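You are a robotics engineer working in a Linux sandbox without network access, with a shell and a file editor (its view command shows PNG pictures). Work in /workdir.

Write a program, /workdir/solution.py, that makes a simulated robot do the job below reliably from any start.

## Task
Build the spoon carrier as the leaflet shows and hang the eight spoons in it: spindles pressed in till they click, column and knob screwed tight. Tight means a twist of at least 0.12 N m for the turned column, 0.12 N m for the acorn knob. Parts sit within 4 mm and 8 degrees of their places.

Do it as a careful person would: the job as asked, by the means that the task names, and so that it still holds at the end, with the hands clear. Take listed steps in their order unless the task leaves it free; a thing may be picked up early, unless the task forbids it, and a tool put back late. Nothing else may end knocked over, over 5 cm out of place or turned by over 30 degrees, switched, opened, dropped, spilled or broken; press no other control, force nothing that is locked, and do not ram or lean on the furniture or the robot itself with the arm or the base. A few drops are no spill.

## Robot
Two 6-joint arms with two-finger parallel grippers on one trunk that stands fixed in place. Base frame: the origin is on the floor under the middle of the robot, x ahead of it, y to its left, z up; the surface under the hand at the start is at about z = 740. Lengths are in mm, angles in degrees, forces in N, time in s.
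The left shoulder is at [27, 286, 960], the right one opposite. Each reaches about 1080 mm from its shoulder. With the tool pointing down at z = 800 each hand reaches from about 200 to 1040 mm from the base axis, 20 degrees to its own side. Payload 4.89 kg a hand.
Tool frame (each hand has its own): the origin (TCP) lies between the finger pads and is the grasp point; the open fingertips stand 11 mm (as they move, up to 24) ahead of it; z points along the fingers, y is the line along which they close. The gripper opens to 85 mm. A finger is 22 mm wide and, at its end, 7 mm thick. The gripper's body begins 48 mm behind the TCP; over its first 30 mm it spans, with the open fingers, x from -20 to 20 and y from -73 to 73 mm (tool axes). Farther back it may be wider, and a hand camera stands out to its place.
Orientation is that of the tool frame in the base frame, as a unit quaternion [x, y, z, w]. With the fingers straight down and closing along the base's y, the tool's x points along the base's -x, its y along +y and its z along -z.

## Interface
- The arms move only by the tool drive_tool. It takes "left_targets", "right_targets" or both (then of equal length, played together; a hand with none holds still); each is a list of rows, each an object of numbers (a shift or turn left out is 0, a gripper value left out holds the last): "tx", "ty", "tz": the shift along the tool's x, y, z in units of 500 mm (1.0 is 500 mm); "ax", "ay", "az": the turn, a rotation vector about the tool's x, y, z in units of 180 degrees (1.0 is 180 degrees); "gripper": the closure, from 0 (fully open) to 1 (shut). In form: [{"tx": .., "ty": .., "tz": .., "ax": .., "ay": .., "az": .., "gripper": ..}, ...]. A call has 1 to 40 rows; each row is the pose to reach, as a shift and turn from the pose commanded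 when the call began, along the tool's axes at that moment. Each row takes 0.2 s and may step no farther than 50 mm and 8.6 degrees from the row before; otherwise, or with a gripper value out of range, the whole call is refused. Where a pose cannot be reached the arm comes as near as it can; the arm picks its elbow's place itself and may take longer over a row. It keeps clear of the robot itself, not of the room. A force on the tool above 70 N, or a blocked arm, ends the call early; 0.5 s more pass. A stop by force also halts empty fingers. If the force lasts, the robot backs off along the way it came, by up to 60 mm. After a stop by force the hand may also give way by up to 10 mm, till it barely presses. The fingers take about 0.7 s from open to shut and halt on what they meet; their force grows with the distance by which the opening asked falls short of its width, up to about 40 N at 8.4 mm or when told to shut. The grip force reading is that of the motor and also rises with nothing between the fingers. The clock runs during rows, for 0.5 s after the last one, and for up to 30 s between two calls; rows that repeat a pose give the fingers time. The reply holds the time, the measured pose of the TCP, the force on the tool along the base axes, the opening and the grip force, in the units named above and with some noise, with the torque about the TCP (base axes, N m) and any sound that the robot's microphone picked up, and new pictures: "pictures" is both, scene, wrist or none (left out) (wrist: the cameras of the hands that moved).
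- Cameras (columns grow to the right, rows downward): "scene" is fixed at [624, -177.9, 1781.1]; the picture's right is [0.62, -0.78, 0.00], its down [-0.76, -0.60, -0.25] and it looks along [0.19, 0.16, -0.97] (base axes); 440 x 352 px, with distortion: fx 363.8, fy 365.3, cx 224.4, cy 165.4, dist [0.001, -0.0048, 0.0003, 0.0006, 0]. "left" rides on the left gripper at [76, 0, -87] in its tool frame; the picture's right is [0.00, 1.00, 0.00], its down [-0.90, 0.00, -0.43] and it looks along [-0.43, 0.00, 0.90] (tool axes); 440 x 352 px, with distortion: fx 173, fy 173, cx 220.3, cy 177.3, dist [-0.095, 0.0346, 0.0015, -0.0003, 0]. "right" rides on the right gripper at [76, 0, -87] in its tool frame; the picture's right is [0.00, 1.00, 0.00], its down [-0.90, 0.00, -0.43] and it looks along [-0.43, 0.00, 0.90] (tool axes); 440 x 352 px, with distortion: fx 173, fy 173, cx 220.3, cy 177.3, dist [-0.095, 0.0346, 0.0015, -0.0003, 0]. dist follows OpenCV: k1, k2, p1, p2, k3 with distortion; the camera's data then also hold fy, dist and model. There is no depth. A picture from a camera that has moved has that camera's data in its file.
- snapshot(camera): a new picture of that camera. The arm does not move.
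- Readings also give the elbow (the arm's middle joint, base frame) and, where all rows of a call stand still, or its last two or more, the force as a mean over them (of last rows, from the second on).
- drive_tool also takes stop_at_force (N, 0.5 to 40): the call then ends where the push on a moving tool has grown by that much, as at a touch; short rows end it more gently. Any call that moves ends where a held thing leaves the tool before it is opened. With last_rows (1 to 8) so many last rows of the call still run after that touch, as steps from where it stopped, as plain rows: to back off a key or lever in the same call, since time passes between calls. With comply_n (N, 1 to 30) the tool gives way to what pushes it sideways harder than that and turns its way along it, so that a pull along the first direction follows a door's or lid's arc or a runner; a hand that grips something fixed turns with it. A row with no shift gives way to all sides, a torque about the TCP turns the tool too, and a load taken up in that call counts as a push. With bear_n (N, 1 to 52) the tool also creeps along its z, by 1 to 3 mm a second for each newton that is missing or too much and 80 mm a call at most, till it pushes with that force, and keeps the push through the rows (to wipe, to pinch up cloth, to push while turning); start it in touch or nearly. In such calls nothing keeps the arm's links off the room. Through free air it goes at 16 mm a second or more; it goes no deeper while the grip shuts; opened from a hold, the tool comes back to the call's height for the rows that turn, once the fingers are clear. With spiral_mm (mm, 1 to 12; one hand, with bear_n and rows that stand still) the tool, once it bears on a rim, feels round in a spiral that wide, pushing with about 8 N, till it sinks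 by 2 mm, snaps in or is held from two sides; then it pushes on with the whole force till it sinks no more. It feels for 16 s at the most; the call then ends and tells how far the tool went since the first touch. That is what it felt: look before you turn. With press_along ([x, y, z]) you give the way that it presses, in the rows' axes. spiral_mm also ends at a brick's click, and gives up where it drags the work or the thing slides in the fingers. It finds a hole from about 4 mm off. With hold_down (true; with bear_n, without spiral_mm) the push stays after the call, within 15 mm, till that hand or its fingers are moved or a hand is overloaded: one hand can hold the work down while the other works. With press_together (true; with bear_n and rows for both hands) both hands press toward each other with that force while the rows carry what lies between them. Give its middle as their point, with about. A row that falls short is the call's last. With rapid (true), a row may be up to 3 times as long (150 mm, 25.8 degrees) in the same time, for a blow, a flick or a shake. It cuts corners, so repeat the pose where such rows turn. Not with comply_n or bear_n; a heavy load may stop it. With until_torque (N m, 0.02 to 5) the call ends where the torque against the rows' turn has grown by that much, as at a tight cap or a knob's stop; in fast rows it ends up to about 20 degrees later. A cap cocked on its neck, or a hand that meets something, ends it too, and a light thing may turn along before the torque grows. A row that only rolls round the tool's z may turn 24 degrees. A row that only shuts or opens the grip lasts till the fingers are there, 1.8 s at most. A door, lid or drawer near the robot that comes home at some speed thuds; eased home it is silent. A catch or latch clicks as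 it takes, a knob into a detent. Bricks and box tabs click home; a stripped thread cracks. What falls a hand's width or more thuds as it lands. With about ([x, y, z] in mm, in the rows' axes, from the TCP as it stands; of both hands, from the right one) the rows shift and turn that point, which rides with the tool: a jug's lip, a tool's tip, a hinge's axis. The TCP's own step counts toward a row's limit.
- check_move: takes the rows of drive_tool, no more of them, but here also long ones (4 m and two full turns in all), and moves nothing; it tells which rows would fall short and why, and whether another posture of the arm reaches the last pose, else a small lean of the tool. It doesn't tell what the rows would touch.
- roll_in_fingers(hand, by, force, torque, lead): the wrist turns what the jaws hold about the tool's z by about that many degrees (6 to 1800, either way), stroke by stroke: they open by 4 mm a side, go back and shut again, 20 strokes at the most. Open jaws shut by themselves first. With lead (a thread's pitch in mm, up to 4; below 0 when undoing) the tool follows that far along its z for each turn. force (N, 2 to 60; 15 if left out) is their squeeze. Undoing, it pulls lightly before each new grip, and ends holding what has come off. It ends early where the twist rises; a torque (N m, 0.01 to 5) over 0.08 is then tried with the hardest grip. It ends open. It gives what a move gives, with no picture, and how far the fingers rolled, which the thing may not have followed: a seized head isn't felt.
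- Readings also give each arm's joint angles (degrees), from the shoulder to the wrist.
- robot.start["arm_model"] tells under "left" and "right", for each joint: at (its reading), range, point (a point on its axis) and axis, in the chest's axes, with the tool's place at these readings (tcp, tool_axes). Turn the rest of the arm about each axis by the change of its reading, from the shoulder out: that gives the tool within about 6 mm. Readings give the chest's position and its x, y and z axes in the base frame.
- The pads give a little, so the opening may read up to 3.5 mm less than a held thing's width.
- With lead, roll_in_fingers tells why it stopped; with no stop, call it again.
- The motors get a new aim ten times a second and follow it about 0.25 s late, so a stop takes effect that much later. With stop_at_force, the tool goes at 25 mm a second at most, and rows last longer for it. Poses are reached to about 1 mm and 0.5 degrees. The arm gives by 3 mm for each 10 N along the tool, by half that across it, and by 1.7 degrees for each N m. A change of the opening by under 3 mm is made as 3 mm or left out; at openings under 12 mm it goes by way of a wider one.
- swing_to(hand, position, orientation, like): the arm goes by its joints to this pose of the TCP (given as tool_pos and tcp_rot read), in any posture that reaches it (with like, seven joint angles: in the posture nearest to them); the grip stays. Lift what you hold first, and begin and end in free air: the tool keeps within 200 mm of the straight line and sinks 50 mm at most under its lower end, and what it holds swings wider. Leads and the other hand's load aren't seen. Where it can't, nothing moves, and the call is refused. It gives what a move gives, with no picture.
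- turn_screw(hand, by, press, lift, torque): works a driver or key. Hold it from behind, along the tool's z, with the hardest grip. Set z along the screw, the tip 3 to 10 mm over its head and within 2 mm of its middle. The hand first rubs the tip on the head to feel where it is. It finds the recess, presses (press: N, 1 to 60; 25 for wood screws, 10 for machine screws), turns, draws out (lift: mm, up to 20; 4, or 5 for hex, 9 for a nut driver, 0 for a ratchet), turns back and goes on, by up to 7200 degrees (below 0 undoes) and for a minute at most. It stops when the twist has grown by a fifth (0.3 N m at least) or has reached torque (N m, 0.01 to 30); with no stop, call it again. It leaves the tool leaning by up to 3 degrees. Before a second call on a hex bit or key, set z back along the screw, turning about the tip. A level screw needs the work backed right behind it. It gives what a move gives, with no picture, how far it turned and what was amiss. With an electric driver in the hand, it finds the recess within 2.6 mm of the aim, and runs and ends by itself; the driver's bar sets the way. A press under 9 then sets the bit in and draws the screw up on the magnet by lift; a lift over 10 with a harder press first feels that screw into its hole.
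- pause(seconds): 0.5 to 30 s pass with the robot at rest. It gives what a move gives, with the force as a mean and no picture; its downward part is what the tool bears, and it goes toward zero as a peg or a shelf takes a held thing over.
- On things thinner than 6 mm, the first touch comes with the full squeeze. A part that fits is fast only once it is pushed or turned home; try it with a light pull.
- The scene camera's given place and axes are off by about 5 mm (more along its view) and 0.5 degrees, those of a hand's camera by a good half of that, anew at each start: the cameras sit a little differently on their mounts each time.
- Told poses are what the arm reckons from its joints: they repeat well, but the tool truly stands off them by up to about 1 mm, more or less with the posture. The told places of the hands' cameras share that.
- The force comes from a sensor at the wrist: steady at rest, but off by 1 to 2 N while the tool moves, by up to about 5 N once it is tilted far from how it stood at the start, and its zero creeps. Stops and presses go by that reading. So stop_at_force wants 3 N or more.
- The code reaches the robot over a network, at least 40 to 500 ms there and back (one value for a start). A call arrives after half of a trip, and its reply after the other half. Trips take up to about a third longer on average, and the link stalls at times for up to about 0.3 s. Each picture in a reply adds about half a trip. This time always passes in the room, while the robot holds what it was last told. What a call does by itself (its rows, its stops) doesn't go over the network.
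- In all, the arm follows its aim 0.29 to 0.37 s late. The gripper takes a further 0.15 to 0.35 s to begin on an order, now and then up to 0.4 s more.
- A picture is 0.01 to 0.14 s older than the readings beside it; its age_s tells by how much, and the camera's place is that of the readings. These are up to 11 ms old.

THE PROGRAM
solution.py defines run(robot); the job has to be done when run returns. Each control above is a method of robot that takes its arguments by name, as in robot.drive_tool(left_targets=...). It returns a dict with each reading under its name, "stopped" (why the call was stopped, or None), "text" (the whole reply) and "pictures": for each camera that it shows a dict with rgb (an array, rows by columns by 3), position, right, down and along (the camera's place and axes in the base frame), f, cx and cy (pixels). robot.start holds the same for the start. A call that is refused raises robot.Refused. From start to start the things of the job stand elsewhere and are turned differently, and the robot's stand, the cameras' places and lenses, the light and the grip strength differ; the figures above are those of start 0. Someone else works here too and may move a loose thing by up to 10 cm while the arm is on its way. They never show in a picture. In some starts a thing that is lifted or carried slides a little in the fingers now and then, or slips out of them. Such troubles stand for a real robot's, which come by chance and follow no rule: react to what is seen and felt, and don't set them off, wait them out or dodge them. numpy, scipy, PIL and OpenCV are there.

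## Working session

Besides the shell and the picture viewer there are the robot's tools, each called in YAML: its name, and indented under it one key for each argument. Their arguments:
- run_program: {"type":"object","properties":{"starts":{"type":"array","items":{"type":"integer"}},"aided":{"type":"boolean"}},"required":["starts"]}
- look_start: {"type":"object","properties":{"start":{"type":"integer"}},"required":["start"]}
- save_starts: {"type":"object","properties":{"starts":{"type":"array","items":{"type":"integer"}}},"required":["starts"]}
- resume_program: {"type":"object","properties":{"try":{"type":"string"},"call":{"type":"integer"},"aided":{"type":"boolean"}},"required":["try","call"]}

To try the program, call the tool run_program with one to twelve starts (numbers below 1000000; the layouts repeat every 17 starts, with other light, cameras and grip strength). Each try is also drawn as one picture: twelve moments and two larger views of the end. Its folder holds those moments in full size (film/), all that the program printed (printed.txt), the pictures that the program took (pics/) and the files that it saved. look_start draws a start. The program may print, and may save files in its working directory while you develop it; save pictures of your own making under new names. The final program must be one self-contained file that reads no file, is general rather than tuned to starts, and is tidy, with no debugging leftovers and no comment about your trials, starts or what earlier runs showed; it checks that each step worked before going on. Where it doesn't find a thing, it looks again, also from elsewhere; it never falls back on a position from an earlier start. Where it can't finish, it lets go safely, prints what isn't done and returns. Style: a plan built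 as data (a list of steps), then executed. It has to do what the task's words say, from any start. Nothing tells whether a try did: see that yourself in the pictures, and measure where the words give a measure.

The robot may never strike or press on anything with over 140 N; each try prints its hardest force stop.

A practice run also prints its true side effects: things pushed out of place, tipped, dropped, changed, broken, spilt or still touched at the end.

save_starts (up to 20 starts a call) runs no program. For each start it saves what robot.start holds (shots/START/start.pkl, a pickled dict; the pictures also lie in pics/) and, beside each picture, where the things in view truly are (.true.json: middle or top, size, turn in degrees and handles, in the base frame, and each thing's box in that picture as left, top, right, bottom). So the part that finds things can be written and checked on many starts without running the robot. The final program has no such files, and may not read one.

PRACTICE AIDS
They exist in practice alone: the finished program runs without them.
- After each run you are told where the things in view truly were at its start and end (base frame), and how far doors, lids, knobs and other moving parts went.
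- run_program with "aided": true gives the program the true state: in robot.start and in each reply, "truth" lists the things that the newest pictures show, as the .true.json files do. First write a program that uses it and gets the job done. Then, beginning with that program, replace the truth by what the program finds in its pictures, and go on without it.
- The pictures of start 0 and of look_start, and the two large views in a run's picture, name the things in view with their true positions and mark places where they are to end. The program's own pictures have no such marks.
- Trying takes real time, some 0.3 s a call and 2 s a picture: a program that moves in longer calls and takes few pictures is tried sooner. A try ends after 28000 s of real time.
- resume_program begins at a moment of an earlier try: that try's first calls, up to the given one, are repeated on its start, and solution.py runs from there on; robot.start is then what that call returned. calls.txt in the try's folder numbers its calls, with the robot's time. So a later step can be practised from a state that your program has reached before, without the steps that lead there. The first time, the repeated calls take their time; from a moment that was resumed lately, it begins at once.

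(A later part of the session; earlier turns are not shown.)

```bash
cd /workdir && cat src/c_view.py src/d_parts.py
```

```text
# ---------------------------------------------------------------- pictures

AREA = (560.0, 1240.0, -720.0, 780.0)


def blur(image, sigma):
    return cv2.GaussianBlur(image, (0, 0), sigma) if sigma > 0.3 else image


def lookup(image, uv):
    """The image's values at pixel positions of any shape; zero outside."""
    flat = np.ascontiguousarray(uv, np.float32).reshape(-1, uv.shape[-2], 2)
    values = cv2.remap(image, flat, None, cv2.INTER_LINEAR)
    return values.reshape(uv.shape[:-1] + image.shape[2:])


def plane(area, height, cell):
    """The points of a level raster: rows along x, columns along y."""
    x, y = np.meshgrid(np.arange(*area[:2], cell), np.arange(*area[2:], cell), indexing="ij")
    return np.stack([x, y, np.full_like(x, height)], -1)


class View:
    """One picture of a hand camera, as maps of how much each pixel looks like a material."""

    def __init__(self, picture, tool, gap, trim=np.zeros(6), table_colour=None):
        self.picture, self.tool = picture, tool
        self.rgb = picture["rgb"].astype(np.float32)
        self.set_trim(trim)
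        fingers = self.silhouette([apply(tool, piece) for piece in finger_pieces(gap)])
        self.open = 1 - cv2.dilate(fingers, np.ones((5, 5) if trim.any() else (13, 13)))
        uv = self.project(plane((640, 1080, -650, 700), TABLE, 10))
        seen = lookup(self.rgb, uv)[lookup(self.open, uv) > 0.9]
        seen = seen / seen.mean(1, keepdims=True).clip(1)
        if table_colour is None:
            table_colour = np.median(seen, 0)
        for _ in range(8):
            alike = seen[norm(seen - table_colour) < 0.06]
            table_colour = np.median(alike, 0) if len(alike) > 30 else table_colour
        self.table_colour = table_colour
        even = self.rgb / table_colour.astype(np.float32)
        grey = even.mean(2)
        light = blur(grey * self.open, 5) / (blur(self.open, 5) + 1e-3) + 10
        red, yellow = (even[..., 0] - even[..., 1]) / light, (even[..., 1] - even[..., 2]) / light
        bright = grey / light - 1
        self.grey = grey
        self.maps = {
            "walnut": np.clip((red - 0.6 * yellow) / 0.17, -0.3, 1),
            "boxwood": np.clip((yellow - 0.8 * np.abs(red)) / 0.25, -0.3, 1),
            "pine": np.clip((yellow - 0.5 * red + 0.15 * bright) / 0.13, -0.3, 1),
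            "cherry": np.clip((red + yellow) / 0.3, -0.3, 1),
            "paper": np.clip(-(red + yellow) / 0.3, 0, 1),
            "paint": red - blur(red, 4),
            "brass": np.clip((blur(yellow - 0.5 * red, 0.8) - blur(yellow - 0.5 * red, 3.5)) / 0.12, -0.3, 1.5),
            "table": 1 - np.clip(np.hypot(blur(red, 1), blur(yellow, 1)) / 0.07 - 1.2, 0, 1),
        }

    def set_trim(self, trim):
        """Corrects the camera's told pose by a shift and a turn in its own axes."""
        told = pose(self.picture["position"],
                    np.transpose([self.picture[k] for k in ("right", "down", "along")]))
        self.camera = told @ pose(trim[:3]) @ spin(trim[3:])
        self.eye = at(self.camera)

    def project(self, points):
        p = self.picture
        q = (points - self.eye) @ self.camera[:3, :3]
        depth = np.maximum(q[..., 2], 0.4 * np.hypot(q[..., 0], q[..., 1]) + 1e-6)
        x, y = q[..., 0] / depth, q[..., 1] / depth
        r2 = x * x + y * y
        k1, k2, p1, p2, k3 = p["dist"]
        gain = np.maximum(1 + r2 * (k1 + r2 * (k2 + r2 * k3)), 0.7)
        return np.stack([p["cx"] + p["f"] * (x * gain + 2 * p1 * x * y + p2 * (r2 + 2 * x * x)),
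                         p["cy"] + p["fy"] * (y * gain + 2 * p2 * x * y + p1 * (r2 + 2 * y * y))], -1)

    def silhouette(self, pieces, zoom=1):
        mask = np.zeros(np.multiply(self.rgb.shape[:2], zoom), np.float32)
        for piece in pieces:
            corners = ((self.project(piece) + 0.5) * zoom - 0.5) * 16
            cv2.fillConvexPoly(mask, cv2.convexHull(corners.round().astype(np.int32)), 1, shift=4)
        return mask

    def without(self, things):
        """The same picture with the things blanked out."""
        view = copy.copy(self)
        hidden = self.silhouette([piece for thing in things for piece in moved(thing.kind.pieces, thing.pose)])
        view.open = self.open * (1 - cv2.dilate(hidden, np.ones((5, 5))))
        return view

    def outline(self, pieces):
        """Samples of a body's outline: the body's point, the pixels from it to the edge, the edge's normal."""
        zoom = 3
        mask = self.silhouette(pieces, zoom).astype(np.uint8)
        points, pixels, normals = np.concatenate(pieces), [np.zeros((0, 2))], [np.zeros((0, 2))]
        loops = [c[:, 0] for c in cv2.findContours(mask, cv2.RETR_EXTERNAL, cv2.CHAIN_APPROX_NONE)[0]]
        stride = max(3, sum(map(len, loops)) // 140)
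        for loop in loops:
            along = unit(np.roll(loop, -4, 0) - np.roll(loop, 4, 0))[::stride]
            pixels.append((loop[::stride] + 0.5) / zoom - 0.5)
            normals.append(along[:, ::-1] * [-1, 1])
        pixels, normals = np.concatenate(pixels), np.concatenate(normals)
        projected = self.project(points)
        nearest = cKDTree(projected).query(pixels)[1]
        return points[nearest], pixels - projected[nearest], normals


def calibrate(views):
    """Finds how a hand camera sits on its mount: the table's grain must coincide in all its views."""
    cell, tile, search = 2.0, 32, 8
    raster = plane(AREA, TABLE, cell)
    trim = np.zeros(6)
    for _ in range(2):
        grains = []
        for view in views:
            view.set_trim(trim)
            uv = view.project(raster)
            steep = unit(view.eye - raster)[..., 2] > 0.62
            bare = (lookup(view.maps["table"] * view.open, uv) > 0.7) & steep
            bare = cv2.erode(bare.astype(np.float32), np.ones((5, 5)))
            shade = np.log(lookup(view.grey, uv) + 10)
            grain = blur(shade, 0.9) - blur(shade * bare, 3.5) / (blur(bare, 3.5) + 1e-4)
            grains.append((np.tanh(grain / 0.04) * bare, bare))
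        matches = []
        corners = grid(*[np.arange(search, n - tile - search, tile * 3 // 4) for n in raster.shape[:2]])
        for (a, b), (i, j) in itertools.product(itertools.combinations(range(len(views)), 2), zip(*corners)):
            patch = np.s_[i:i + tile, j:j + tile]
            if (grains[a][1][patch] * grains[b][1][patch]).mean() < 0.6:
                continue
            around = grains[b][0][i - search:i + tile + search, j - search:j + tile + search]
            likeness = cv2.matchTemplate(around, grains[a][0][patch], cv2.TM_CCOEFF_NORMED)
            _, best, _, (col, row) = cv2.minMaxLoc(likeness)
            if best < 0.5 or not (0 < row < 2 * search and 0 < col < 2 * search):
                continue
            c = likeness[row - 1:row + 2, col - 1:col + 2]
            cross = (c[0, 2] + c[2, 0] - c[0, 0] - c[2, 2]) / 4
            curve = np.array([[2 * best - c[0, 1] - c[2, 1], cross], [cross, 2 * best - c[1, 0] - c[1, 2]]])
            if np.linalg.eigvalsh(curve)[0] < 0.005:
                continue
            offset = np.linalg.solve(curve, [(c[2, 1] - c[0, 1]) / 2, (c[1, 2] - c[1, 0]) / 2])
            middle = raster[i + tile // 2, j + tile // 2]
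            other = middle + np.append(offset + [row - search, col - search], 0) * cell
            matches.append((a, b, middle, other, np.linalg.cholesky(curve / (1.1 - best)).T))
        if len(matches) < 25:
            raise Trouble("too little of the table was seen to calibrate a camera")
        first, second, here, there, weight = map(np.array, zip(*matches))
        cameras = np.array([view.camera for view in views])
        told = cameras @ inverse(pose(trim[:3]) @ spin(trim[3:]))
        rays = [apply(inverse(cameras[k]), p[:, None])[:, 0] for k, p in ((first, here), (second, there))]

        def mismatch(guess):
            ends = []
            for k, ray in zip((first, second), rays):
                camera = (told @ pose(guess[:3]) @ spin(guess[3:]))[k]
                way = (camera[:, :3, :3] @ ray[..., None])[..., 0]
                ends.append(at(camera) + way * ((TABLE - at(camera)[:, 2]) / way[:, 2])[:, None])
            return np.r_[(weight @ (ends[0] - ends[1])[:, :2, None]).ravel(), guess * ([0.1] * 3 + [1] * 3)]

        trim = least_squares(mismatch, trim, loss="cauchy", f_scale=0.5).x
    for view in views:
        view.set_trim(trim)
    return trim


# ---------------------------------------------------------------- the things

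@dataclass
class Layer:
    """What is seen of one material: the outline of convex pieces, or small spots."""
    material: str
    pieces: list = field(default_factory=list)
    spots: np.ndarray = None
    weight: float = 1.0


@dataclass
class Grasp:
    """The tool's pose in a part's frame, the width gripped and the opening to come with.

    Only a firm grasp will do for setting the part into the carrier.
    """
    pose: np.ndarray
    width: float
    opening: float
    cost: float = 0
    firm: bool = True


@dataclass(eq=False)
class Kind:
    """A sort of thing.

    solids: upright blocks (half length, half width, radius around them, bottom, top) that contain it.
    slack: how far a fit may shift and turn it at rest; sure: the score from which it counts as seen.
    rests: its poses above a point of the table; period: the turn after which it looks the same (0: any).
    """
    name: str
    layers: list
    solids: list
    slack: tuple
    sure: float
    rests: list = field(default_factory=lambda: [pose()])
    period: float = 0
    grasps: list = field(default_factory=list)

    def __post_init__(self):
        self.material = self.layers[0].material
        self.pieces = [piece for layer in self.layers for piece in layer.pieces]
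        points = np.concatenate(self.pieces)
        self.points = points[np.unique((points // 11).astype(int), axis=0, return_index=True)[1]]
        self.length = points[:, 2].max()
        self.middle = shift(Z, self.length / 2)
        self.size = norm(points - at(self.middle)).max()
        self.slender = self.length > 2 * norm(points[:, :2]).max()
        self.turns = turn(Z, np.arange(0, 360, self.period or 15))


@dataclass(eq=False)
class Thing:
    """A thing where it was last known to be; one that stands in another moves with it."""
    kind: Kind
    local: np.ndarray
    holder: object = None
    lost: bool = False
    seen_by: set = field(default_factory=set)

    @property
    def pose(self):
        return self.local if self.holder is None else self.holder.pose @ self.local

    @property
    def middle(self):
        return at(self.pose @ self.kind.middle)

    @property
    def root(self):
        return self.holder.root if isinstance(self.holder, Thing) else self

    def put(self, T, holder=None, lost=False):
        self.local, self.holder, self.lost = T if holder is None else inverse(holder.pose) @ T, holder, lost


@dataclass(eq=False)
class Seat:
    """A place for a part in a holder, or on the table if there is none.

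    The part comes in from rise above it, can first touch at depth above it, and is in within play of it.
    """
    holder: Thing
    local: np.ndarray
    rise: float = 40
    depth: float = 8
    play: float = 20

    @property
    def pose(self):
        return self.local if self.holder is None else self.holder.pose @ self.local

    @property
    def in_carrier(self):
        return self.holder is not None and self.holder.root.kind is FOOT


def distance(things, points, far):
    """From each point to the nearest of the things, up to far."""
    flat = points.reshape(-1, 3)
    out, far = np.full(len(flat), np.inf), np.broadcast_to(far, points.shape[:-1]).ravel()
    low = flat[:, 2] - far
    for thing in things:
        T = thing.pose
        near = np.flatnonzero(low < apply(T, thing.kind.points)[:, 2].max() + 10)
        near = near[norm(flat[near] - thing.middle) < thing.kind.size + far[near]]
        if not len(near):
            continue
        local = (flat[near] - at(T)) @ T[:3, :3]
        for length, width, radius, bottom, top in thing.kind.solids:
            beside = (norm((np.abs(local[:, :2]) - (length, width)).clip(0)) - radius).clip(0)
            over = np.maximum(bottom - local[:, 2], local[:, 2] - top).clip(0)
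            out[near] = np.minimum(out[near], np.hypot(beside, over))
    return np.minimum(out, far).reshape(points.shape[:-1])


def lathe(*profile, squash=1.0):
    """The convex pieces of a turned body from its (height, radius) pairs."""
    count = 4 * int(max(4, max(r for _, r in profile) / 6))
    return [np.concatenate([ring(r, s, count) for s, r in np.linspace(a, b, 2 + int(abs(b[0] - a[0]) / 12))])
            * [squash, 1, 1] for a, b in zip(profile, profile[1:])]


def slab(xs, ys, zs):
    """A box as one convex piece, with points along its edges."""
    limits = (xs, ys, zs)
    return [np.concatenate([corners(*[np.linspace(*r, 2 + int((r[1] - r[0]) / 10)) if i == k else r
                                      for i, r in enumerate(limits)]) for k in range(3)])]


def moved(pieces, *poses):
    return [apply(T, piece) for T in poses for piece in pieces]


def circles(radii, height, start):
    return np.concatenate([ring(r, height, 8, start) for r in radii])


def lying(height, length):
    """The rest of a thing on its side, with its -x up."""
    return shift(Z, height) @ turn(Y, 90) @ shift(Z, -length / 2)


def grasp(tilt, height, width, ahead, aside=0, room=16, **more):
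    """The part's axis, at height, passes through (aside, 0, ahead) of a tool that leans from it by tilt."""
    return Grasp(shift(Z, height) @ turn(Y, tilt) @ DOWN @ pose((-aside, 0, -ahead)), width, width + room, **more)


def side_grasps(height, width, depth, cost, firm=False):
    """Grasps of a lying part with fingers that reach only depth below its axis, if need be with their corners."""
    holds = []
    for tilt, sign in itertools.product((35, 46, 58, 72, 88, 108, 128, 145), (-1, 1)):
        sine, cosine = np.sin(np.radians(tilt)), np.cos(np.radians(tilt))
        aside = max(11 - (depth - min(0.6 * depth, 3) * sine) / abs(cosine), 0)
        ahead = fingertip(width) - (depth - (11 - aside) * abs(cosine)) / sine
        holds.append(grasp(tilt * sign, height, width, ahead, aside * np.sign(sign * cosine), room=10 + depth / 2,
                           cost=cost + abs(tilt - 55) / 30 + aside / 4, firm=firm))
    return holds


def askew(holds, height, angle):
    """The same grasps of a lying part, turned either way about the vertical."""
    turns = shift(Z, height) @ turn(X, [-angle, angle]) @ shift(Z, -height)
    return [replace(hold, pose=T @ hold.pose, cost=hold.cost + 8) for hold in holds for T in turns]


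def hub_grasps(*tilts):
    return [grasp(t, 12 + abs(t) / 33, 30, 23.7, -np.clip(t / 2, -9, 9), cost=abs(t - tilts[0]) / 15) for t in tilts]


FOOT = Kind(
    "foot",
    [Layer("walnut", lathe((7.5, 58.6), (12.5, 58.6)) + lathe((12.5, 20), (36, 20))),
     Layer("paper", lathe((36, 4), (52, 4)), weight=0.5)],
    solids=[(0, 0, 62, 0, 14), (0, 0, 20, 0, 36), (0, 0, 4, 0, 52)], slack=(4, 4, 0, 0, 0, 0), sure=0.27,
    grasps=[grasp(t, 29, 40, 12, -4 * np.sign(t), room=20, cost=abs(t) / 30) for t in (0, 15, 28, 40, -15, -28)])

COLUMN = Kind(
    "column",
    [Layer("walnut", lathe((0, 15), (9, 15), (15, 11), (22, 12.5), (31, 13.3), (40, 12.8), (52, 10.5), (62, 9.5),
                           (66, 11), (68, 10), (76, 15), (79, 15), (79, 7), (141, 7), (141, 5.2), (162, 5.2))),
     Layer("paper", lathe((162, 4), (177, 4)), weight=0.2)],
    solids=[(0, 0, 15, 0, 79), (0, 0, 7, 79, 141), (0, 0, 5, 141, 177)], slack=(12, 4, 5, 0, 5, 4), sure=0.22,
    rests=[lying(15, 177), lying(28, 177)],
    grasps=[hold for height, width, cost in ((34, 27, 0), (102, 14, 1), (152, 10.5, 6), (170, 9, 8), (6, 30, 6))
            for depth in (12.5, 7.5)
            for hold in side_grasps(height, width, depth, cost + 0.5 * (12.5 - depth), firm=height == 34)])

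SLOTTED = Kind(
    "slotted wheel",
    [Layer("walnut", lathe((0, 82.5), (10, 82.5)) + lathe((10, 15), (22, 15))),
     Layer("brass", spots=circles((60, 68, 76), 10.5, 22.5))],
    solids=[(0, 0, 83, 0, 10), (0, 0, 15, 0, 22)], slack=(4, 4, 0, 0, 0, 7), sure=0.33, period=45,
    grasps=hub_grasps(33, 27, 42, 0))

SMALL = Kind(
    "small wheel",
    [Layer("walnut", lathe((0, 52), (10, 52)) + lathe((10, 15), (22, 15))),
     Layer("brass", spots=circles((28, 44), 10.5, 0))],
    solids=[(0, 0, 52, 0, 10), (0, 0, 15, 0, 22)], slack=(4, 4, 0, 0, 0, 7), sure=0.33, period=45,
    grasps=hub_grasps(0, 14, 28, -14))

SPINDLE = Kind(
    "spindle",
    [Layer("boxwood", lathe((0, 4.5), (10, 4.5), (10, 6.5), (14, 5.5), (24, 7), (38, 4.5), (44, 6.5), (48, 4.5),
                            (52, 6.2), (58, 6.2), (61, 5), (61, 3.1), (66, 3.1), (69, 1.5)))],
    solids=[(0, 0, 6.5, 0, 61), (0, 0, 3, 61, 69)], slack=(4, 3, 0, 0, 0, 7), sure=0.17, rests=[lying(7, 69)],
    grasps=[grasp(t, 52, 12.5, 12.5, room=10, cost=abs(t) / 20) for t in (0, -10, 10, -20, 20, -30)]
    + side_grasps(50, 12.5, 5.5, 1) + side_grasps(24, 14, 5.5, 2) + side_grasps(10, 13, 5.5, 5))

KNOB = Kind(
    "knob",
    [Layer("boxwood", lathe((0, 12), (4, 12), (4, 8.5), (6, 8.5), (12.5, 13.5), (21.5, 13.5), (30, 8.8), (34, 2),
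                            (38, 2)))],
    solids=[(0, 0, 13.6, 0, 29), (0, 0, 6, 29, 38)], slack=(4, 4, 0, 0, 0, 15), sure=0.17,
    rests=[pose(), lying(13.3, 38)],
    grasps=[grasp(t, 17, 27, 15, cost=abs(t) / 15) for t in (0, 15, -15)]
    + side_grasps(17, 27, 11.5, 0) + side_grasps(17, 27, 7, 3) + askew(side_grasps(17, 27, 8, 3), 17, 20))

BOWL = slab((-2.5, 2.5), (-10.5, 10.5), (85, 91)) + moved(
    lathe((91, 7), (96, 12.5), (103, 15), (109, 15.5), (116, 14.6), (123, 11.5), (128, 6.5), (130, 2), squash=0.26),
    shift(X, -2))

PAINT = corners([0], [0], [28, 42, 56])

SPOON = Kind(
    "spoon",
    [Layer("boxwood", lathe((0, 3), (4, 6), (85, 6), squash=0.42) + BOWL)],
    solids=[(0, 3.5, 2.5, 0, 85), (0, 11.5, 4, 85, 130)], slack=(5, 3, 0, 0, 0, 4), sure=0.2,
    rests=[lying(4, 130), lying(4, 130) @ turn(Z, 180)], period=360,
    grasps=[grasp(t, 108, 31, 12, 2, room=13, cost=abs(t + 5) / 20) for t in (-5, 6, -14, -22, -30, -38)]
    + side_grasps(109, 31, 3.2, 2, firm=True)
    + [hold for height in (14, 42, 70) for hold in side_grasps(height, 12, 3.2, 3)])

BLOCK = Kind(
    "spindle block", [Layer("pine", slab((-120, 120), (-41.5, 41.5), (0, 15.5)))],
    solids=[(120, 42, 0, 0, 16), (80, 0, 4, 0, 28)], slack=(4, 4, 0, 0, 0, 3), sure=0.22, period=180)

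RACK = Kind(
    "spoon rack", [Layer("cherry", slab((-48.4, 48.4), (-120.2, 120.2), (0, 109)))],
    solids=[(49, 121, 0, 0, 109)], slack=(4, 4, 0, 0, 0, 3), sure=0.17, period=180)

LEAFLET = Kind(
    "leaflet",
    [Layer("paper", slab((0, 3), (-210, 210), (0, 40)), weight=0.3),
     Layer("paper", slab((0, 3), (-210, 210), (0, 300)))],
    solids=[(4, 212, 0, 0, 310)], slack=(5, 35, 0, 0, 0, 2), sure=0.2, rests=[turn(Y, 30)], period=180)

DISCS = (FOOT, SLOTTED, SMALL)
EIGHTHS = np.arange(8) * 45.0

# For each part: its holder in the carrier, its seats there, and their rise, depth and play.
ASSEMBLY = {
    COLUMN: (FOOT, [shift(Z, 41)], 32, 11, 4),
    SLOTTED: (FOOT, [shift(Z, 114.5)], 120, 98, 14),
    SPINDLE: (SLOTTED, pose(ring(41.5, 0, 8, 22.5)), 86, 10, 4.5),
    SMALL: (SLOTTED, [shift(Z, 61)], 60, 37, 4),
    KNOB: (FOOT, [shift(Z, 207)], 28, 6, 3),
    SPOON: (SLOTTED, turn(Z, EIGHTHS) @ pose((-70.5, 0, -76)), 106, 86, 15),
}

# The same for the parts that come standing in a holder; a spoon's hollow faces its -x.
SUPPLY = {
    SPINDLE: (BLOCK, pose(corners([-15, 23, 61, 99], [-21, 21], [7])), 82, 9, 4),
    SPOON: (RACK, pose(corners([-28, 28], [-84, -28, 28, 84], [24])), 108, 85, 15),
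}
```

```bash
cd /workdir && cat src/e_fit.py src/g_arm.py
```

```text
# ---------------------------------------------------------------- finding and measuring

def in_sight(view, points, others):
    """Which of the points none of the other things hides."""
    rays = points[:, None] + unit(view.eye - points)[:, None] * np.arange(4, 130, 5)[:, None]
    return distance(others, rays, 1).min(1) > 0


def fit(layers, start, views, spread, about, others=()):
    """Moves a model till its outlines and studs lie on the pictures; returns its pose and a score.

    spread holds the uncertainty of the three shifts and three turns in the frame about.
    """
    spread = np.array(spread, float)
    free = spread > 0
    mean, cover = np.zeros(free.sum()), np.eye(free.sum())

    def poses(guesses):
        full = np.zeros((len(guesses), 6))
        full[:, free] = guesses * spread[free]
        return about @ pose(full[:, :3]) @ spin(full[:, 3:]) @ inverse(about) @ start

    for sigma, reach in ((2.2, 2.4), (1.2, 1.5), (0.7, 1.1)):
        now, probes = poses(mean[None])[0], []
        for view, layer in itertools.product(views, layers):
            if layer.pieces:
                points, offsets, normals = view.outline(moved(layer.pieces, now))
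            else:
                points, offsets, normals = apply(now, layer.spots), np.zeros((len(layer.spots), 2)), None
            if not len(points):
                continue
            seen = (lookup(view.open, (view.project(points) + offsets)[None])[0] > 0.9) & in_sight(view, points, others)
            if seen.sum() >= 4:
                probes.append((view, blur(view.maps[layer.material], sigma if layer.pieces else sigma - 0.6),
                               apply(inverse(now), points[seen]), offsets[seen],
                               None if normals is None else normals[seen] * reach, layer.weight * seen.mean()))
        if not probes:
            return start, 0.0
        evidence = sum(probe[-1] for probe in probes)

        def score(guesses):
            total, candidates = 0, poses(guesses)
            for view, image, points, offsets, across, weight in probes:
                uv = view.project(apply(candidates, points)) + offsets
                value = lookup(image, uv) if across is None else lookup(image, uv - across) - lookup(image, uv + across)
                total = total + weight * value.mean(1)
            return total / evidence

        for _ in range(6):
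            guesses = RANDOM.multivariate_normal(mean, cover, 50 * len(mean))
            best = guesses[np.argsort(0.004 * dot(guesses, guesses) - score(guesses))[:6 * len(mean)]]
            cover = 0.3 * cover + 0.7 * (best - mean).T @ (best - mean) / len(best)
            mean = best.mean(0)
        cover = 2 * cover + 0.002 * np.eye(len(mean))
    return poses(mean[None])[0], float(score(mean[None])[0]) * min(1, evidence / (0.4 * min(len(views), 4)))


def upright(T):
    return slant(T[..., :3, 2]) < 45


def fit_level(kind, start, views, others):
    """Fits a thing that rests on a level surface."""
    level = pose(at(start @ kind.middle)) @ turn(Z, bearing(start[:3, 1]) - 90)
    return fit(kind.layers, start, views, kind.slack, level, others)


def fit_freely(kind, start, views, others):
    """Fits a thing that may lie or lean in any way."""
    spread = (3, 3, 7, 5, 5, 20 * bool(kind.period)) if kind.slender else (8, 8, 12, 8, 8, 7 * bool(kind.period))
    return fit(kind.layers, start, views, spread, start @ kind.middle, others)


def level_map(views, material, raster):
    """How much each point of a raster looks like a material, over all views that show it."""
    total = weight = 0
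    for view in views:
        uv = view.project(raster)
        share = lookup(view.open, uv) * unit(view.eye - raster)[..., 2] ** 6
        total, weight = total + share * lookup(view.maps[material], uv), weight + share
    return (total / (weight + 0.02)).astype(np.float32)


def template(pieces, half, cell, rim):
    """Weights that compare a body, seen from above, with a rim around it."""
    inside = np.zeros((2 * half + 1,) * 2, np.uint8)
    for piece in pieces:
        hull = cv2.convexHull(((piece[:, 1::-1] / cell + half) * 16).round().astype(np.int32))
        cv2.fillConvexPoly(inside, hull, 1, shift=4)
    depth, away = (cv2.distanceTransform(mask, cv2.DIST_L2, 3) * cell for mask in (inside, 1 - inside))
    band, border = (depth > 0) & (depth < 4 * rim), (away > 0) & (away < rim)
    return (band / band.sum() - border / border.sum()).astype(np.float32)


def search(kind, views, others, area, rests=None, family=()):
    """The likeliest pose of a thing that rests within an area of the table, and its score."""
    cell, rim = (2.0, 7) if kind.material == "boxwood" else (3.0, 9)
    distinct = ({"walnut", "boxwood"}, {"walnut", "pine"})
    alike = [thing for thing in others if {kind.material, thing.kind.material} not in distinct]
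    bare = [view.without(alike) for view in views]
    guesses = []
    for rest in rests or kind.rests:
        pieces = moved(kind.layers[0].pieces, rest)
        half = int((norm(np.concatenate(pieces)[:, :2]).max() + rim) / cell) + 2
        level = 0 if kind is LEAFLET else pieces[0][:, 2].max() if upright(rest) else at(rest)[2]
        raster = plane(np.add(area, np.multiply([-1, 1, -1, 1], half * cell)), TABLE + level, cell)
        image = level_map(bare, kind.material, raster)
        period = kind.period if upright(rest) else 360
        yaws = np.zeros(1) if period < 90 else np.arange(-period / 2, period / 2, max(3, 200 / half))
        scores = np.array([cv2.matchTemplate(image, template(moved(pieces, turn(Z, yaw)), half, cell, rim),
                                             cv2.TM_CCORR) for yaw in yaws])
        nudges = turn(Z, [-15, 0, 15]) if period == 45 else shift(X, [-20, 0, 20]) if kind is COLUMN else [pose()]
        for _ in range(4):
            k, i, j = np.unravel_index(scores.argmax(), scores.shape)
            place = pose(raster[i + half, j + half] - level * Z) @ turn(Z, yaws[k])
            guesses += [(scores[k, i, j], place @ nudge @ rest) for nudge in nudges]
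            similar = np.abs(wrap(yaws - yaws[k], max(period, 90))) < 40
            scores[similar, max(i - 10, 0):i + 11, max(j - 10, 0):j + 11] = -1
    best = max(score for score, _ in guesses)
    fits = [fit_level(kind, T, views, [*others, *family]) + (score,)
            for score, T in guesses if score >= min(best, 0.6 * best)]
    return max(fits, key=lambda f: f[1] + f[2] / 2)[:2]


def rods(kind, views, area):
    """Guesses for a slender thing in any pose: straight runs in space that show its material in all views."""
    cell = 3.0 if area[3] - area[2] < 400 else 5.0
    space = np.array([plane(area, TABLE + height, cell) for height in np.arange(3, 210, cell)])
    total, weight = 0, 0.7
    for view in views:
        width = int(45 * view.picture["f"] / (view.eye[2] - TABLE)) | 1
        narrow = cv2.morphologyEx(blur(view.maps[kind.material].clip(0), 1), cv2.MORPH_TOPHAT, np.ones((width, width)))
        uv = view.project(space)
        total, weight = total + lookup(narrow * view.open, uv), weight + lookup(view.open, uv)
    volume = total / weight
    middles = space.reshape(-1, 3)[np.argsort(volume, None)[-2400::4]]
    heading, lean = grid(np.arange(0, 360, 7.5), np.arange(0, 91, 10))
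    frames = turn(Z, heading) @ turn(Y, lean)
    along = np.linspace(-0.45, 0.45, 9)[:, None] * kind.length * frames[:, None, :3, 2]
    cells = ((middles[:, None, None] + along - space[0, 0, 0]) / cell)[..., [2, 0, 1]]
    scores = map_coordinates(volume, np.moveaxis(cells, -1, 0), order=0).mean(-1)
    guesses = []
    for _ in range(3):
        i, k = np.unravel_index(scores.argmax(), scores.shape)
        rolls = (0, 60, 120) if kind.period else (0,)
        guesses += [pose(middles[i]) @ frames[k] @ turn(Y, end) @ turn(Z, roll) @ inverse(kind.middle)
                    for end in (0, 180)[:1 + (lean[k] > 25)] for roll in rolls]
        scores[norm(middles - middles[i]) < kind.length / 6] = -1
    return guesses


def filled(kind, T, views, others):
    """The share of a thing's axis that shows its material."""
    axis = apply(T, np.outer(np.linspace(0.06, 0.88, 12) * kind.length, Z))
    shown = seen = 0
    for view in views:
        uv = view.project(axis)[None]
        visible = in_sight(view, axis, others) * lookup(view.open, uv)[0]
        shown += visible @ (lookup(blur(view.maps[kind.material], 0.8), uv)[0] / 0.2).clip(0, 1)
        seen += visible.sum()
    return shown / max(seen, 12)


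def facing(T, views, others):
    """Turns a spoon's pose over unless its painted side shows where that pose puts it."""
    vote = 0
    for view in views:
        spots = apply(T, PAINT)
        paint = lookup(view.maps["paint"], view.project(apply(T, PAINT + np.linspace(-4, 4, 5)[:, None, None] * Z)))
        seen = in_sight(view, spots, others) * lookup(view.open, view.project(spots)[None])[0]
        vote += (seen * (paint.max(0) - 0.12) * (unit(spots - view.eye) @ T[:3, 0])).sum()
    return T if vote >= 0 else T @ turn(Z, 180)


def front_edge(views, things):
    """A frame on the table's front edge, its x pointing onto the table."""
    cell = 4.0
    raster = plane((500, 760, -500, 500), TABLE, cell)
    step = np.diff(blur(level_map([view.without(things) for view in views], "table", raster), 1.5), axis=0)
    xs, slopes = grid(np.arange(540, 720, 2.0), np.linspace(-0.2, 0.2, 41))
    rows = (xs[:, None] + slopes[:, None] * raster[0, :, 1] - raster[0, 0, 0]) / cell - 0.5
    best = lookup(step, np.stack(np.broadcast_arrays(np.arange(step.shape[1]), rows), -1)).sum(1).argmax()
    return pose((xs[best], 0, TABLE)) @ turn(Z, -np.degrees(np.arctan(slopes[best])))


# ---------------------------------------------------------------- moving

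YIELD = 0.35  # How far the arm gives for each newton.


class Arm:
    """One arm with its gripper and camera."""

    def __init__(self, robot, name, world):
        self.robot, self.name, self.world = robot, name, world
        self.reply, self.sounds = robot.start, ""
        self.trim, self.table_colour = np.zeros(6), None
        self.home = pose((430, 520 * HANDS[name], 1060)) @ DOWN

    def reading(self, name):
        return np.array(self.reply[f"{self.name}_{name}"], float)

    @property
    def pose(self):
        return pose(self.reading("tool_pos"), Rotation.from_quat(self.reading("tcp_rot")).as_matrix())

    @property
    def gap(self):
        return float(self.reading("finger_gap"))

    @property
    def held(self):
        return next((thing for thing in self.world.things if thing.holder is self), None)

    @property
    def clicked(self):
        return "snap" in self.sounds or "click" in self.sounds

    def call(self, control, **arguments):
        """Runs a control and returns why it was stopped, if it was."""
        part = self.held
        try:
            self.reply = getattr(self.robot, control)(**arguments)
        except self.robot.Refused as refusal:
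            raise Trouble(f"{control} was refused: {refusal}") from None
        self.sounds += str(self.reply.get("heard") or "")
        if part is not None and (self.gap < 3 or "left the tool" in (self.reply["stopped"] or "")):
            part.put(shift(Z, TABLE - apply(part.pose, part.kind.points)[:, 2].min()) @ part.pose, lost=True)
            raise Trouble(f"the {part.kind.name} slipped out of the fingers")
        return self.reply["stopped"]

    def drive(self, poses, gap=None, **options):
        for first in range(0, len(poses), 21):
            steps = inverse(self.pose) @ np.array(poses[first:first + 21])
            rows = [dict(zip(("tx", "ty", "tz", "ax", "ay", "az"), map(float, row)))
                    for row in np.c_[at(steps) / 500, rotation_vector(steps) / 180]]
            if gap is not None:
                rows = [dict(row, gripper=1 - gap / 85) for row in rows]
            stopped = self.call("drive_tool", **{f"{self.name}_targets": rows}, **options)
            if stopped:
                return stopped

    def arrive(self, poses, gap=None):
        stopped = self.drive(poses, gap)
        if not stopped and norm(at(self.pose) - at(poses[-1])) > 3:
            stopped = self.drive(between(self.name, self.pose, poses[-1], 20, 6))
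        if norm(at(self.pose) - at(poses[-1])) > 6:
            raise Trouble(f"the {self.name} arm didn't arrive: {stopped}")

    def line(self, goal, stride=25):
        self.arrive([*between(self.name, self.pose, goal, stride, 6), goal])

    def travel(self, goal, gap=None):
        """Goes through free air; the fingers narrow on the way, but widen only at its end."""
        widen = gap is not None and gap > self.gap + 2
        on_the_way = None if widen else gap
        rows = self.world.route(self.name, self.pose, goal, self.gap if on_the_way is None else gap, self.held)
        self.arrive(rows, on_the_way)
        if widen:
            self.grip(gap)

    def feel(self, poses, force):
        """Follows poses until something is touched; tells whether that happened."""
        return bool(self.drive(poses, stop_at_force=force))

    def lower(self, way, force=4):
        """Goes straight down till something is touched, by that way at the most."""
        return self.feel(shift(Z, -np.r_[np.arange(0, way, 3), way, way]) @ self.pose, force)

    def bear(self, force, rows, **options):
        """Pushes down with a force and eases off again."""
        if not self.drive([self.pose] * rows, bear_n=force, press_along=(-self.pose[2, :3]).tolist(), **options):
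            self.drive([shift(Z, YIELD * force) @ self.pose] * 2)

    def grip(self, gap):
        self.drive([self.pose], gap)

    def back_off(self):
        self.line(self.pose @ shift(Z, -BACK_OFF), 16)

    def look(self):
        picture = self.robot.snapshot(camera=self.name)["pictures"][self.name]
        return View(picture, self.pose, self.gap, self.trim, self.table_colour)


class Cell:
    """Both arms and what they know; one arm works while the other waits at its home."""

    def __init__(self, robot):
        self.world = World()
        self.arms = {name: Arm(robot, name, self.world) for name in HANDS}
        self.arm = self.arms["left"]

    def use(self, hand):
        for arm in self.arms.values():
            if arm.name != hand and norm(at(arm.pose) - at(arm.home)) > 20:
                arm.travel(arm.home)
        self.arm = self.arms.get(hand, self.arm)
        return self.arm

    def use_nearest(self, thing):
        if self.arm.held is not None:
            return self.arm
        return self.use(min(HANDS, key=lambda h: norm(thing.middle - shoulder(h)) - 60 * (h == self.arm.name)))
```

```bash
cd /workdir && cat src/f_plan.py
```

```text
# ---------------------------------------------------------------- planning

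BACK_OFF = 45.0
REGRASP = 3.0


class World:
    """What is known of the table: its things, its front edge and where the carrier is to stand."""

    def __init__(self):
        self.things, self.front, self.site = [], None, None

    def all(self, kind):
        return [thing for thing in self.things if thing.kind is kind]

    def one(self, kind):
        return self.all(kind)[0]

    def mounted(self, kind):
        return [thing for thing in self.all(kind) if thing.holder is self.one(ASSEMBLY[kind][0])]

    def carrier(self):
        """The part by which the carrier is best seen from above."""
        return self.one(SLOTTED if self.mounted(SLOTTED) else FOOT)

    def update(self, thing, T):
        """Takes over a measured pose; the foot follows the wheel that stands over it."""
        if thing.holder is not None:
            thing.holder.put(pose((at(T) - at(thing.pose)) * (1, 1, 0)) @ thing.holder.pose)
        if upright(T) and upright(thing.pose):
            period = thing.kind.period or 1
            T = T @ turn(Z, period * round(bearing((inverse(T) @ thing.pose)[:3, 0]) / period))
        thing.put(T, thing.holder, thing.lost)

    def seats(self, table, kind):
        """The empty seats for a kind of part, out of ASSEMBLY or SUPPLY."""
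        holder, places, *lengths = table[kind]
        taken = [at(part.local) for part in self.all(kind) if part.holder is self.one(holder)]
        return [Seat(self.one(holder), local, *lengths) for local in places
                if all(norm(place - at(local)) > 12 for place in taken)]

    def without(self, *things):
        return [thing for thing in self.things if thing not in things]

    def inland(self, points):
        """How far each point lies behind the table's front edge."""
        return (points - at(self.front)) @ self.front[:3, 0]

    def room(self, tools, links, gap, but=(), load=None, far=30.0):
        """For each tool pose: the room between arm and things, and that over the table."""
        spheres = hand_spheres(gap)
        if load is not None:
            points = apply(load.local, load.kind.points)
            spheres, but = np.r_[spheres, np.c_[points, np.full(len(points), 2)]], (*but, load)
        centres = np.concatenate([apply(tools, spheres[:, :3]), links], -2)
        radii = np.r_[spheres[:, 3], np.full(links.shape[-2], LINK_RADIUS)]
        room = distance(self.without(*but), centres, radii + far) - radii
        return room.min(-1), (centres[..., 2] - radii).min(-1) - TABLE

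    def price(self, hand, tools, gap, but=(), load=None, wanted=10.0):
        """The cost of each series of tool poses; endless where one is out of reach or touches something."""
        stand = posture(hand, tools)
        cost = np.full(len(tools), np.inf)
        able = stand.possible.all(1) & (np.ptp(stand.roll, axis=1) < 90)
        if able.any():
            room, height = (a.min(1) for a in self.room(tools[able], stand.links[able], gap, but, load, wanted))
            ease = stand.strain[able].max(1) + np.abs(stand.roll[able, 0]) / 300
            cost[able] = np.where((room > 0.8) & (height > 0.3), ease + 5 * (1 - room / wanted) ** 2, np.inf)
        return cost

    def route(self, hand, start, goal, gap, load=None):
        """Rows of tool poses that lead from start to goal through free air, with a load always over the table."""
        ends = np.array([start, goal])
        stand = posture(hand, ends)
        if not stand.possible[1]:
            raise Trouble("a pose is out of reach")
        at_ends = np.minimum(*self.room(ends, stand.links, gap, load=load))
        for margin, count in ((24, 0), (24, 160), (14, 240), (6, 500)):
            ways = [detour(hand, start, goal) for _ in range(count)] or [ends]
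            for way in sorted(ways, key=lambda way: travelled(way).sum()):
                if not posture(hand, way[1:]).possible.all():
                    continue
                if load is not None and self.inland(at(way)).min() < min(*self.inland(at(ends)), 3 * margin):
                    continue
                legs = [between(hand, a, b, 7, 2.4) for a, b in zip(way, way[1:])]
                poses = np.concatenate([[start], *legs])
                gone = np.r_[0, travelled(poses).cumsum()]
                stand = posture(hand, poses)
                if not stand.possible[gone > 20].all() or np.abs(np.diff(stand.roll)).max() > 30:
                    continue
                room = np.minimum(*self.room(poses, stand.links, gap, load=load))
                need = np.minimum(at_ends[0] + 0.15 * gone, at_ends[1] + 0.15 * (gone[-1] - gone))
                if (room > np.minimum(need - 1.5, margin)).all():
                    return thin(poses, room, np.cumsum([len(leg) for leg in legs]))
        raise Trouble("no free way was found")


def travelled(poses):
    """The length of each step between poses, a degree counting as 2 mm."""
    steps = inverse(poses[:-1]) @ poses[1:]
    return np.hypot(norm(at(steps)), 2 * norm(rotation_vector(steps)))


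def detour(hand, start, goal):
    """A random way over one or two waypoints that lie higher or nearer to the robot."""
    shares = RANDOM.uniform(0, 1, 1) if RANDOM.random() < 0.3 else (RANDOM.uniform(-0.3, 0.4, 2) + (0, 0.9)).clip(0, 1)
    turned = np.sort(np.where(RANDOM.random(len(shares)) < 0.6, shares, RANDOM.random(len(shares))))
    points, top = between(hand, start, goal, shares=turned), RANDOM.uniform(880, 1130)
    for point, share in zip(points, shares):
        place = at(start) + share * (at(goal) - at(start))
        home = unit((shoulder(hand) - place) * (1, 1, 0))
        pull, stray, lean = RANDOM.random(3) < (0.4, 0.3, 0.3)
        place += pull * RANDOM.uniform(0, 160) * home + stray * RANDOM.normal(0, 70, 3)
        place[2] = max(place[2], top + RANDOM.normal(0, 20))
        point[:] = pose(place, (turn(np.cross(Z, home), lean * RANDOM.uniform(0, 30)) @ point)[:3, :3])
    return np.array([start, *points, goal])


def thin(poses, room, stops):
    """Picks rows out of a fine path: shorter ones where there is little room, and a rest at each corner."""
    steps = inverse(poses[:-1]) @ poses[1:]
    shares = np.maximum(norm(at(steps)) / 43, norm(rotation_vector(steps)) / 7.6) / np.clip(room[1:] / 28, 0.35, 1)
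    rows, filled = [], 0
    for i, share in enumerate(shares):
        if filled + share > 1 and filled:
            rows, filled = rows + [poses[i]], 0
        filled += share
        if i + 1 in stops:
            rows, filled = rows + [poses[i + 1]] * 2, 0
    return np.array(rows)


@dataclass
class Move:
    """One part brought to one seat: take and give are its turns about its own axis at the two ends."""
    hand: str
    part: Thing
    grasp: Grasp
    take: np.ndarray
    seat: Seat
    give: np.ndarray


def seat_of(part):
    """The place that a part is in now, as a seat."""
    in_hole = part.kind in SUPPLY and abs(part.pose[2, 2]) > 0.5
    return Seat(part.holder, part.local, *SUPPLY[part.kind][2:] if in_hole else ())


def handling(world, kind, seats, but, grasps=None, hands=HANDS):
    """Costs and best turns, by hand, grasp and seat, of taking a part from a seat or setting it there."""
    grasps = grasps or kind.grasps
    parts = (np.array([seat.pose for seat in seats])[:, None] @ kind.turns).reshape(-1, 1, 4, 4)
    rises = np.repeat([seat.rise for seat in seats], len(kind.turns))
    exacting = np.repeat([seat.in_carrier for seat in seats], len(kind.turns))
    costs = np.full((len(hands), len(grasps), len(parts)), np.inf)
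    for (i, hand), (j, hold) in itertools.product(enumerate(hands), enumerate(grasps)):
        tools = parts @ hold.pose
        able = np.flatnonzero((slant(-tools[:, 0, :3, 2]) < 95) & (np.abs(tools[:, 0, 2, 1]) < 0.6)
                              & (hold.firm | ~exacting))
        for gap in (hold.opening, hold.width):
            if len(able):
                poses = (tools[able] @ shift(Z, np.linspace(0, -BACK_OFF, 4)) if gap == hold.opening
                         else shift(Z, np.outer(rises[able], (0, 0.3, 0.65, 1))) @ tools[able])
                cost = world.price(hand, poses, gap, but)
                costs[i, j, able] = cost if gap == hold.opening else np.maximum(cost, costs[i, j, able])
                able = able[np.isfinite(cost)]
        costs[i, j] += hold.cost / 2
    costs = costs.reshape(len(hands), len(grasps), len(seats), len(kind.turns))
    return costs.min(-1), costs.argmin(-1)


def free_spots(world, part, rest, count=30):
    """Seats on the bare table, near the carrier, for a part that rests in a given way."""
    x, y, yaw = grid(np.arange(670, 900, 25), np.arange(-500, 501, 25), [0] if upright(rest) else EIGHTHS)
    places = pose(np.stack([x, y, np.full(len(x), TABLE)], -1)) @ turn(Z, yaw) @ rest
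    points = apply(places, part.kind.points)
    room = distance(world.without(part), points, 80).min(1)
    room = np.minimum(room, norm((points - world.site)[..., :2]).min(1) - 105)
    free = (room > 22) & (world.inland(points).min(1) > 40)
    cost = (50 - room).clip(0) / 10 + norm(at(places) - world.site) / 150 + RANDOM.uniform(0, 2, len(room))
    return [Seat(None, places[i]) for i in np.argsort(cost) if free[i]][:count]


def resting_places(world, part):
    """Seats where a part can wait: empty ones in the holder that it came in, and spots of the table."""
    seats = world.seats(SUPPLY, part.kind) if part.kind in SUPPLY else []
    if part.kind is SPOON:
        seats += [replace(seat, local=seat.local @ turn(Z, 180)) for seat in seats]
    return seats + [seat for rest in part.kind.rests for seat in free_spots(world, part, rest)]


def plan_move(world, parts, seats, hand_in_use):
    """The next move that brings one of the parts to one of the seats, by way of resting places if need be."""
    kind, hands = parts[0].kind, list(HANDS)
    if not seats:
        raise Trouble(f"there is no free place for the {kind.name}")
    takes, take_turns = (np.concatenate(a, -1) for a in zip(*[handling(world, kind, [seat_of(p)], [p]) for p in parts]))
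    takes += np.not_equal(hands, hand_in_use)[:, None, None]
    gives, give_turns = handling(world, kind, seats, parts if len(parts) == 1 else ())
    costs = takes[..., None] + gives[..., None, :]
    pairs = costs.min((0, 1))

    def remoteness(pair):
        hand = hands[costs[:, :, pair[0], pair[1]].min(1).argmin()]
        return norm(at(seats[pair[1]].pose) - shoulder(hand))

    matched = [pair for pair in zip(*linear_sum_assignment(pairs.clip(0, 30) ** 2)) if pairs[pair] < np.inf]
    p, s = max(matched, key=remoteness) if matched else (takes.min((0, 1)).argmin(), 0)
    direct = costs[..., p, s]
    rests = resting_places(world, parts[p]) if direct.min() > 12 else []
    if rests:
        waits, wait_turns = handling(world, kind, rests, [parts[p]])
        finish = gives.min(-1, keepdims=True)
        for _ in range(3):
            onward = (waits + finish).min((0, 1)) + REGRASP
            finish = np.minimum(finish, (waits + onward).min(-1, keepdims=True))
        indirect = takes[..., p, None] + waits + onward
        if indirect.min() < direct.min():
            h, g, r = np.unravel_index(indirect.argmin(), indirect.shape)
            return Move(hands[h], parts[p], kind.grasps[g], kind.turns[take_turns[h, g, p]],
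                        rests[r], kind.turns[wait_turns[h, g, r]])
    if not matched:
        return None
    h, g = np.unravel_index(direct.argmin(), direct.shape)
    return Move(hands[h], parts[p], kind.grasps[g], kind.turns[take_turns[h, g, p]],
                seats[s], kind.turns[give_turns[h, g, s]])


def plan_drag(world, part):
    """A hand, its pose with the shut fingertips on a lying part, and a pull that brings the part into the open."""
    others, points = world.without(part), apply(part.pose, part.kind.points)
    heading, length = grid(np.radians(np.arange(0, 360, 22.5)), (45, 90))
    pulls = np.stack([length * np.cos(heading), length * np.sin(heading), 0 * length], -1)
    swept = points + pulls[:, None, None] * np.linspace(0, 1, 7)[:, None, None]
    caught = (distance(others, swept + 2 * Z, 1) == 0).mean(-1)
    ends = swept[:, -1]
    openness = np.min([distance(others, ends + height * Z, 110).mean(1) for height in (50, 105)], 0)
    merit = openness / 6 - 30 * (caught.max(1) - caught[:, 0]) - (60 - world.inland(ends).min(1)).clip(0) / 3
    merit -= (ends[..., 0].max(1) - 920).clip(0) / 20 + RANDOM.uniform(0, 1, len(pulls))
    share, around, lean, roll = grid((0.15, 0.5, 0.8), np.arange(0, 360, 22.5), (0, 22, 42, 58), (0, 90, 180, 270))
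    spots = apply(part.pose, np.outer(share * part.kind.length, Z))
    spots[:, 2] = [points[norm((points - spot)[:, :2]) < 14, 2].max(initial=spot[2]) for spot in spots]
    edge = np.outer(np.where(roll % 180, 7, 11) * (lean > 0), X) + fingertip(0) * Z
    tools = pose(spots) @ turn(Z, around) @ turn(Y, lean) @ DOWN @ pose(edge * (1, 1, -1)) @ turn(Z, roll)
    options = []
    for hand in HANDS:
        cost = world.price(hand, tools[:, None] @ shift(Z, np.linspace(0, -BACK_OFF, 4)), 0, [part])
        cost += lean / 30 + np.abs(share - 0.5) * 2
        for i in np.argsort(cost)[:min(40, np.isfinite(cost).sum())]:
            ways = pose(pulls[:, None] * np.linspace(0.2, 1, 5)[:, None]) @ tools[i]
            total = cost[i] + world.price(hand, ways, 0, [part]) / 2 - merit
            options.append((total.min(), hand, tools[i], pulls[total.argmin()]))
    if not any(np.isfinite(option[0]) for option in options):
        raise Trouble(f"no hand gets at the {part.kind.name}")
    return min(options, key=lambda option: option[0])[1:]


def in_the_way(world, places):
    """For each loose part: whether it lies too near to a carrier at each of the places."""
    needed = {COLUMN: 80, SLOTTED: 72, SMALL: 78, KNOB: 112}
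    outlines = {part: apply(part.pose, part.kind.points) for part in world.things if part.kind in needed}
    return {part: norm((points - places[..., None, :])[..., :2]).min(-1) < needed[part.kind]
            for part, points in outlines.items()}


def choose_site(world):
    """A place for the carrier that both hands reach, clear of the holders and of as many parts as can be."""
    foot = world.one(FOOT)
    places = np.r_[[at(foot.pose)], corners(np.arange(660, 830, 8), np.arange(-240, 241, 8), [TABLE])]
    reach = np.max([norm((places - shoulder(hand))[:, :2]) for hand in HANDS], 0)
    cost = ((reach - 770).clip(0) / 32) ** 2 + 1.0 * (np.arange(len(places)) > 0)
    cost += ((88 - world.inland(places)).clip(0) / 8) ** 2
    for kind, wanted in ((RACK, 165), (BLOCK, 150), (LEAFLET, 220)):
        cost += ((wanted - distance(world.all(kind), places + 5 * Z, wanted)) / 25) ** 2
    return places[(cost + 1.5 * sum(in_the_way(world, places).values())).argmin()]


def viewpoint(world, hand, now, thing, earlier=(), load=None):
    """A tool pose from which the hand's camera sees a thing well, and from another side than before."""
    target = thing.middle
    near = 150 + 0.55 * min(thing.kind.size, 130)
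    around, lean, heading, far = grid(EIGHTHS, (6, 18, 30, 42), EIGHTHS, (near, near + 45, near + 100))
    rays = pose(target) @ turn(Z, around) @ turn(Y, lean) @ turn(Z, heading - around) @ DOWN @ shift(Z, -far)
    tools = rays @ turn(Y, 9) @ pose(-CAMERA)
    cost = world.price(hand, tools[:, None], 85 if load is None else 30, load=load, wanted=28)
    cost += lean / 20 + (far - near) / 60
    sight = target + (at(rays) - target)[:, None] * np.linspace(0.05, 0.7, 14)[:, None]
    others = [other for other in world.without(load) if other.root is not thing.root]
    cost += 5 * (1 - distance(others, sight, 25).min(1) / 25)
    for view in earlier:
        cost += 0.2 * (30 - np.degrees(np.arccos((rays[:, :3, 2] @ unit(target - view.eye)).clip(-1, 1)))).clip(0)
    cost += norm(at(tools) - at(now)) / 400 + norm(rotation_vector(inverse(now) @ tools)) / 100
    if not np.isfinite(cost.min()):
        raise Trouble(f"the {hand} hand can't get a look at the {thing.kind.name}")
    return tools[cost.argmin()]
```

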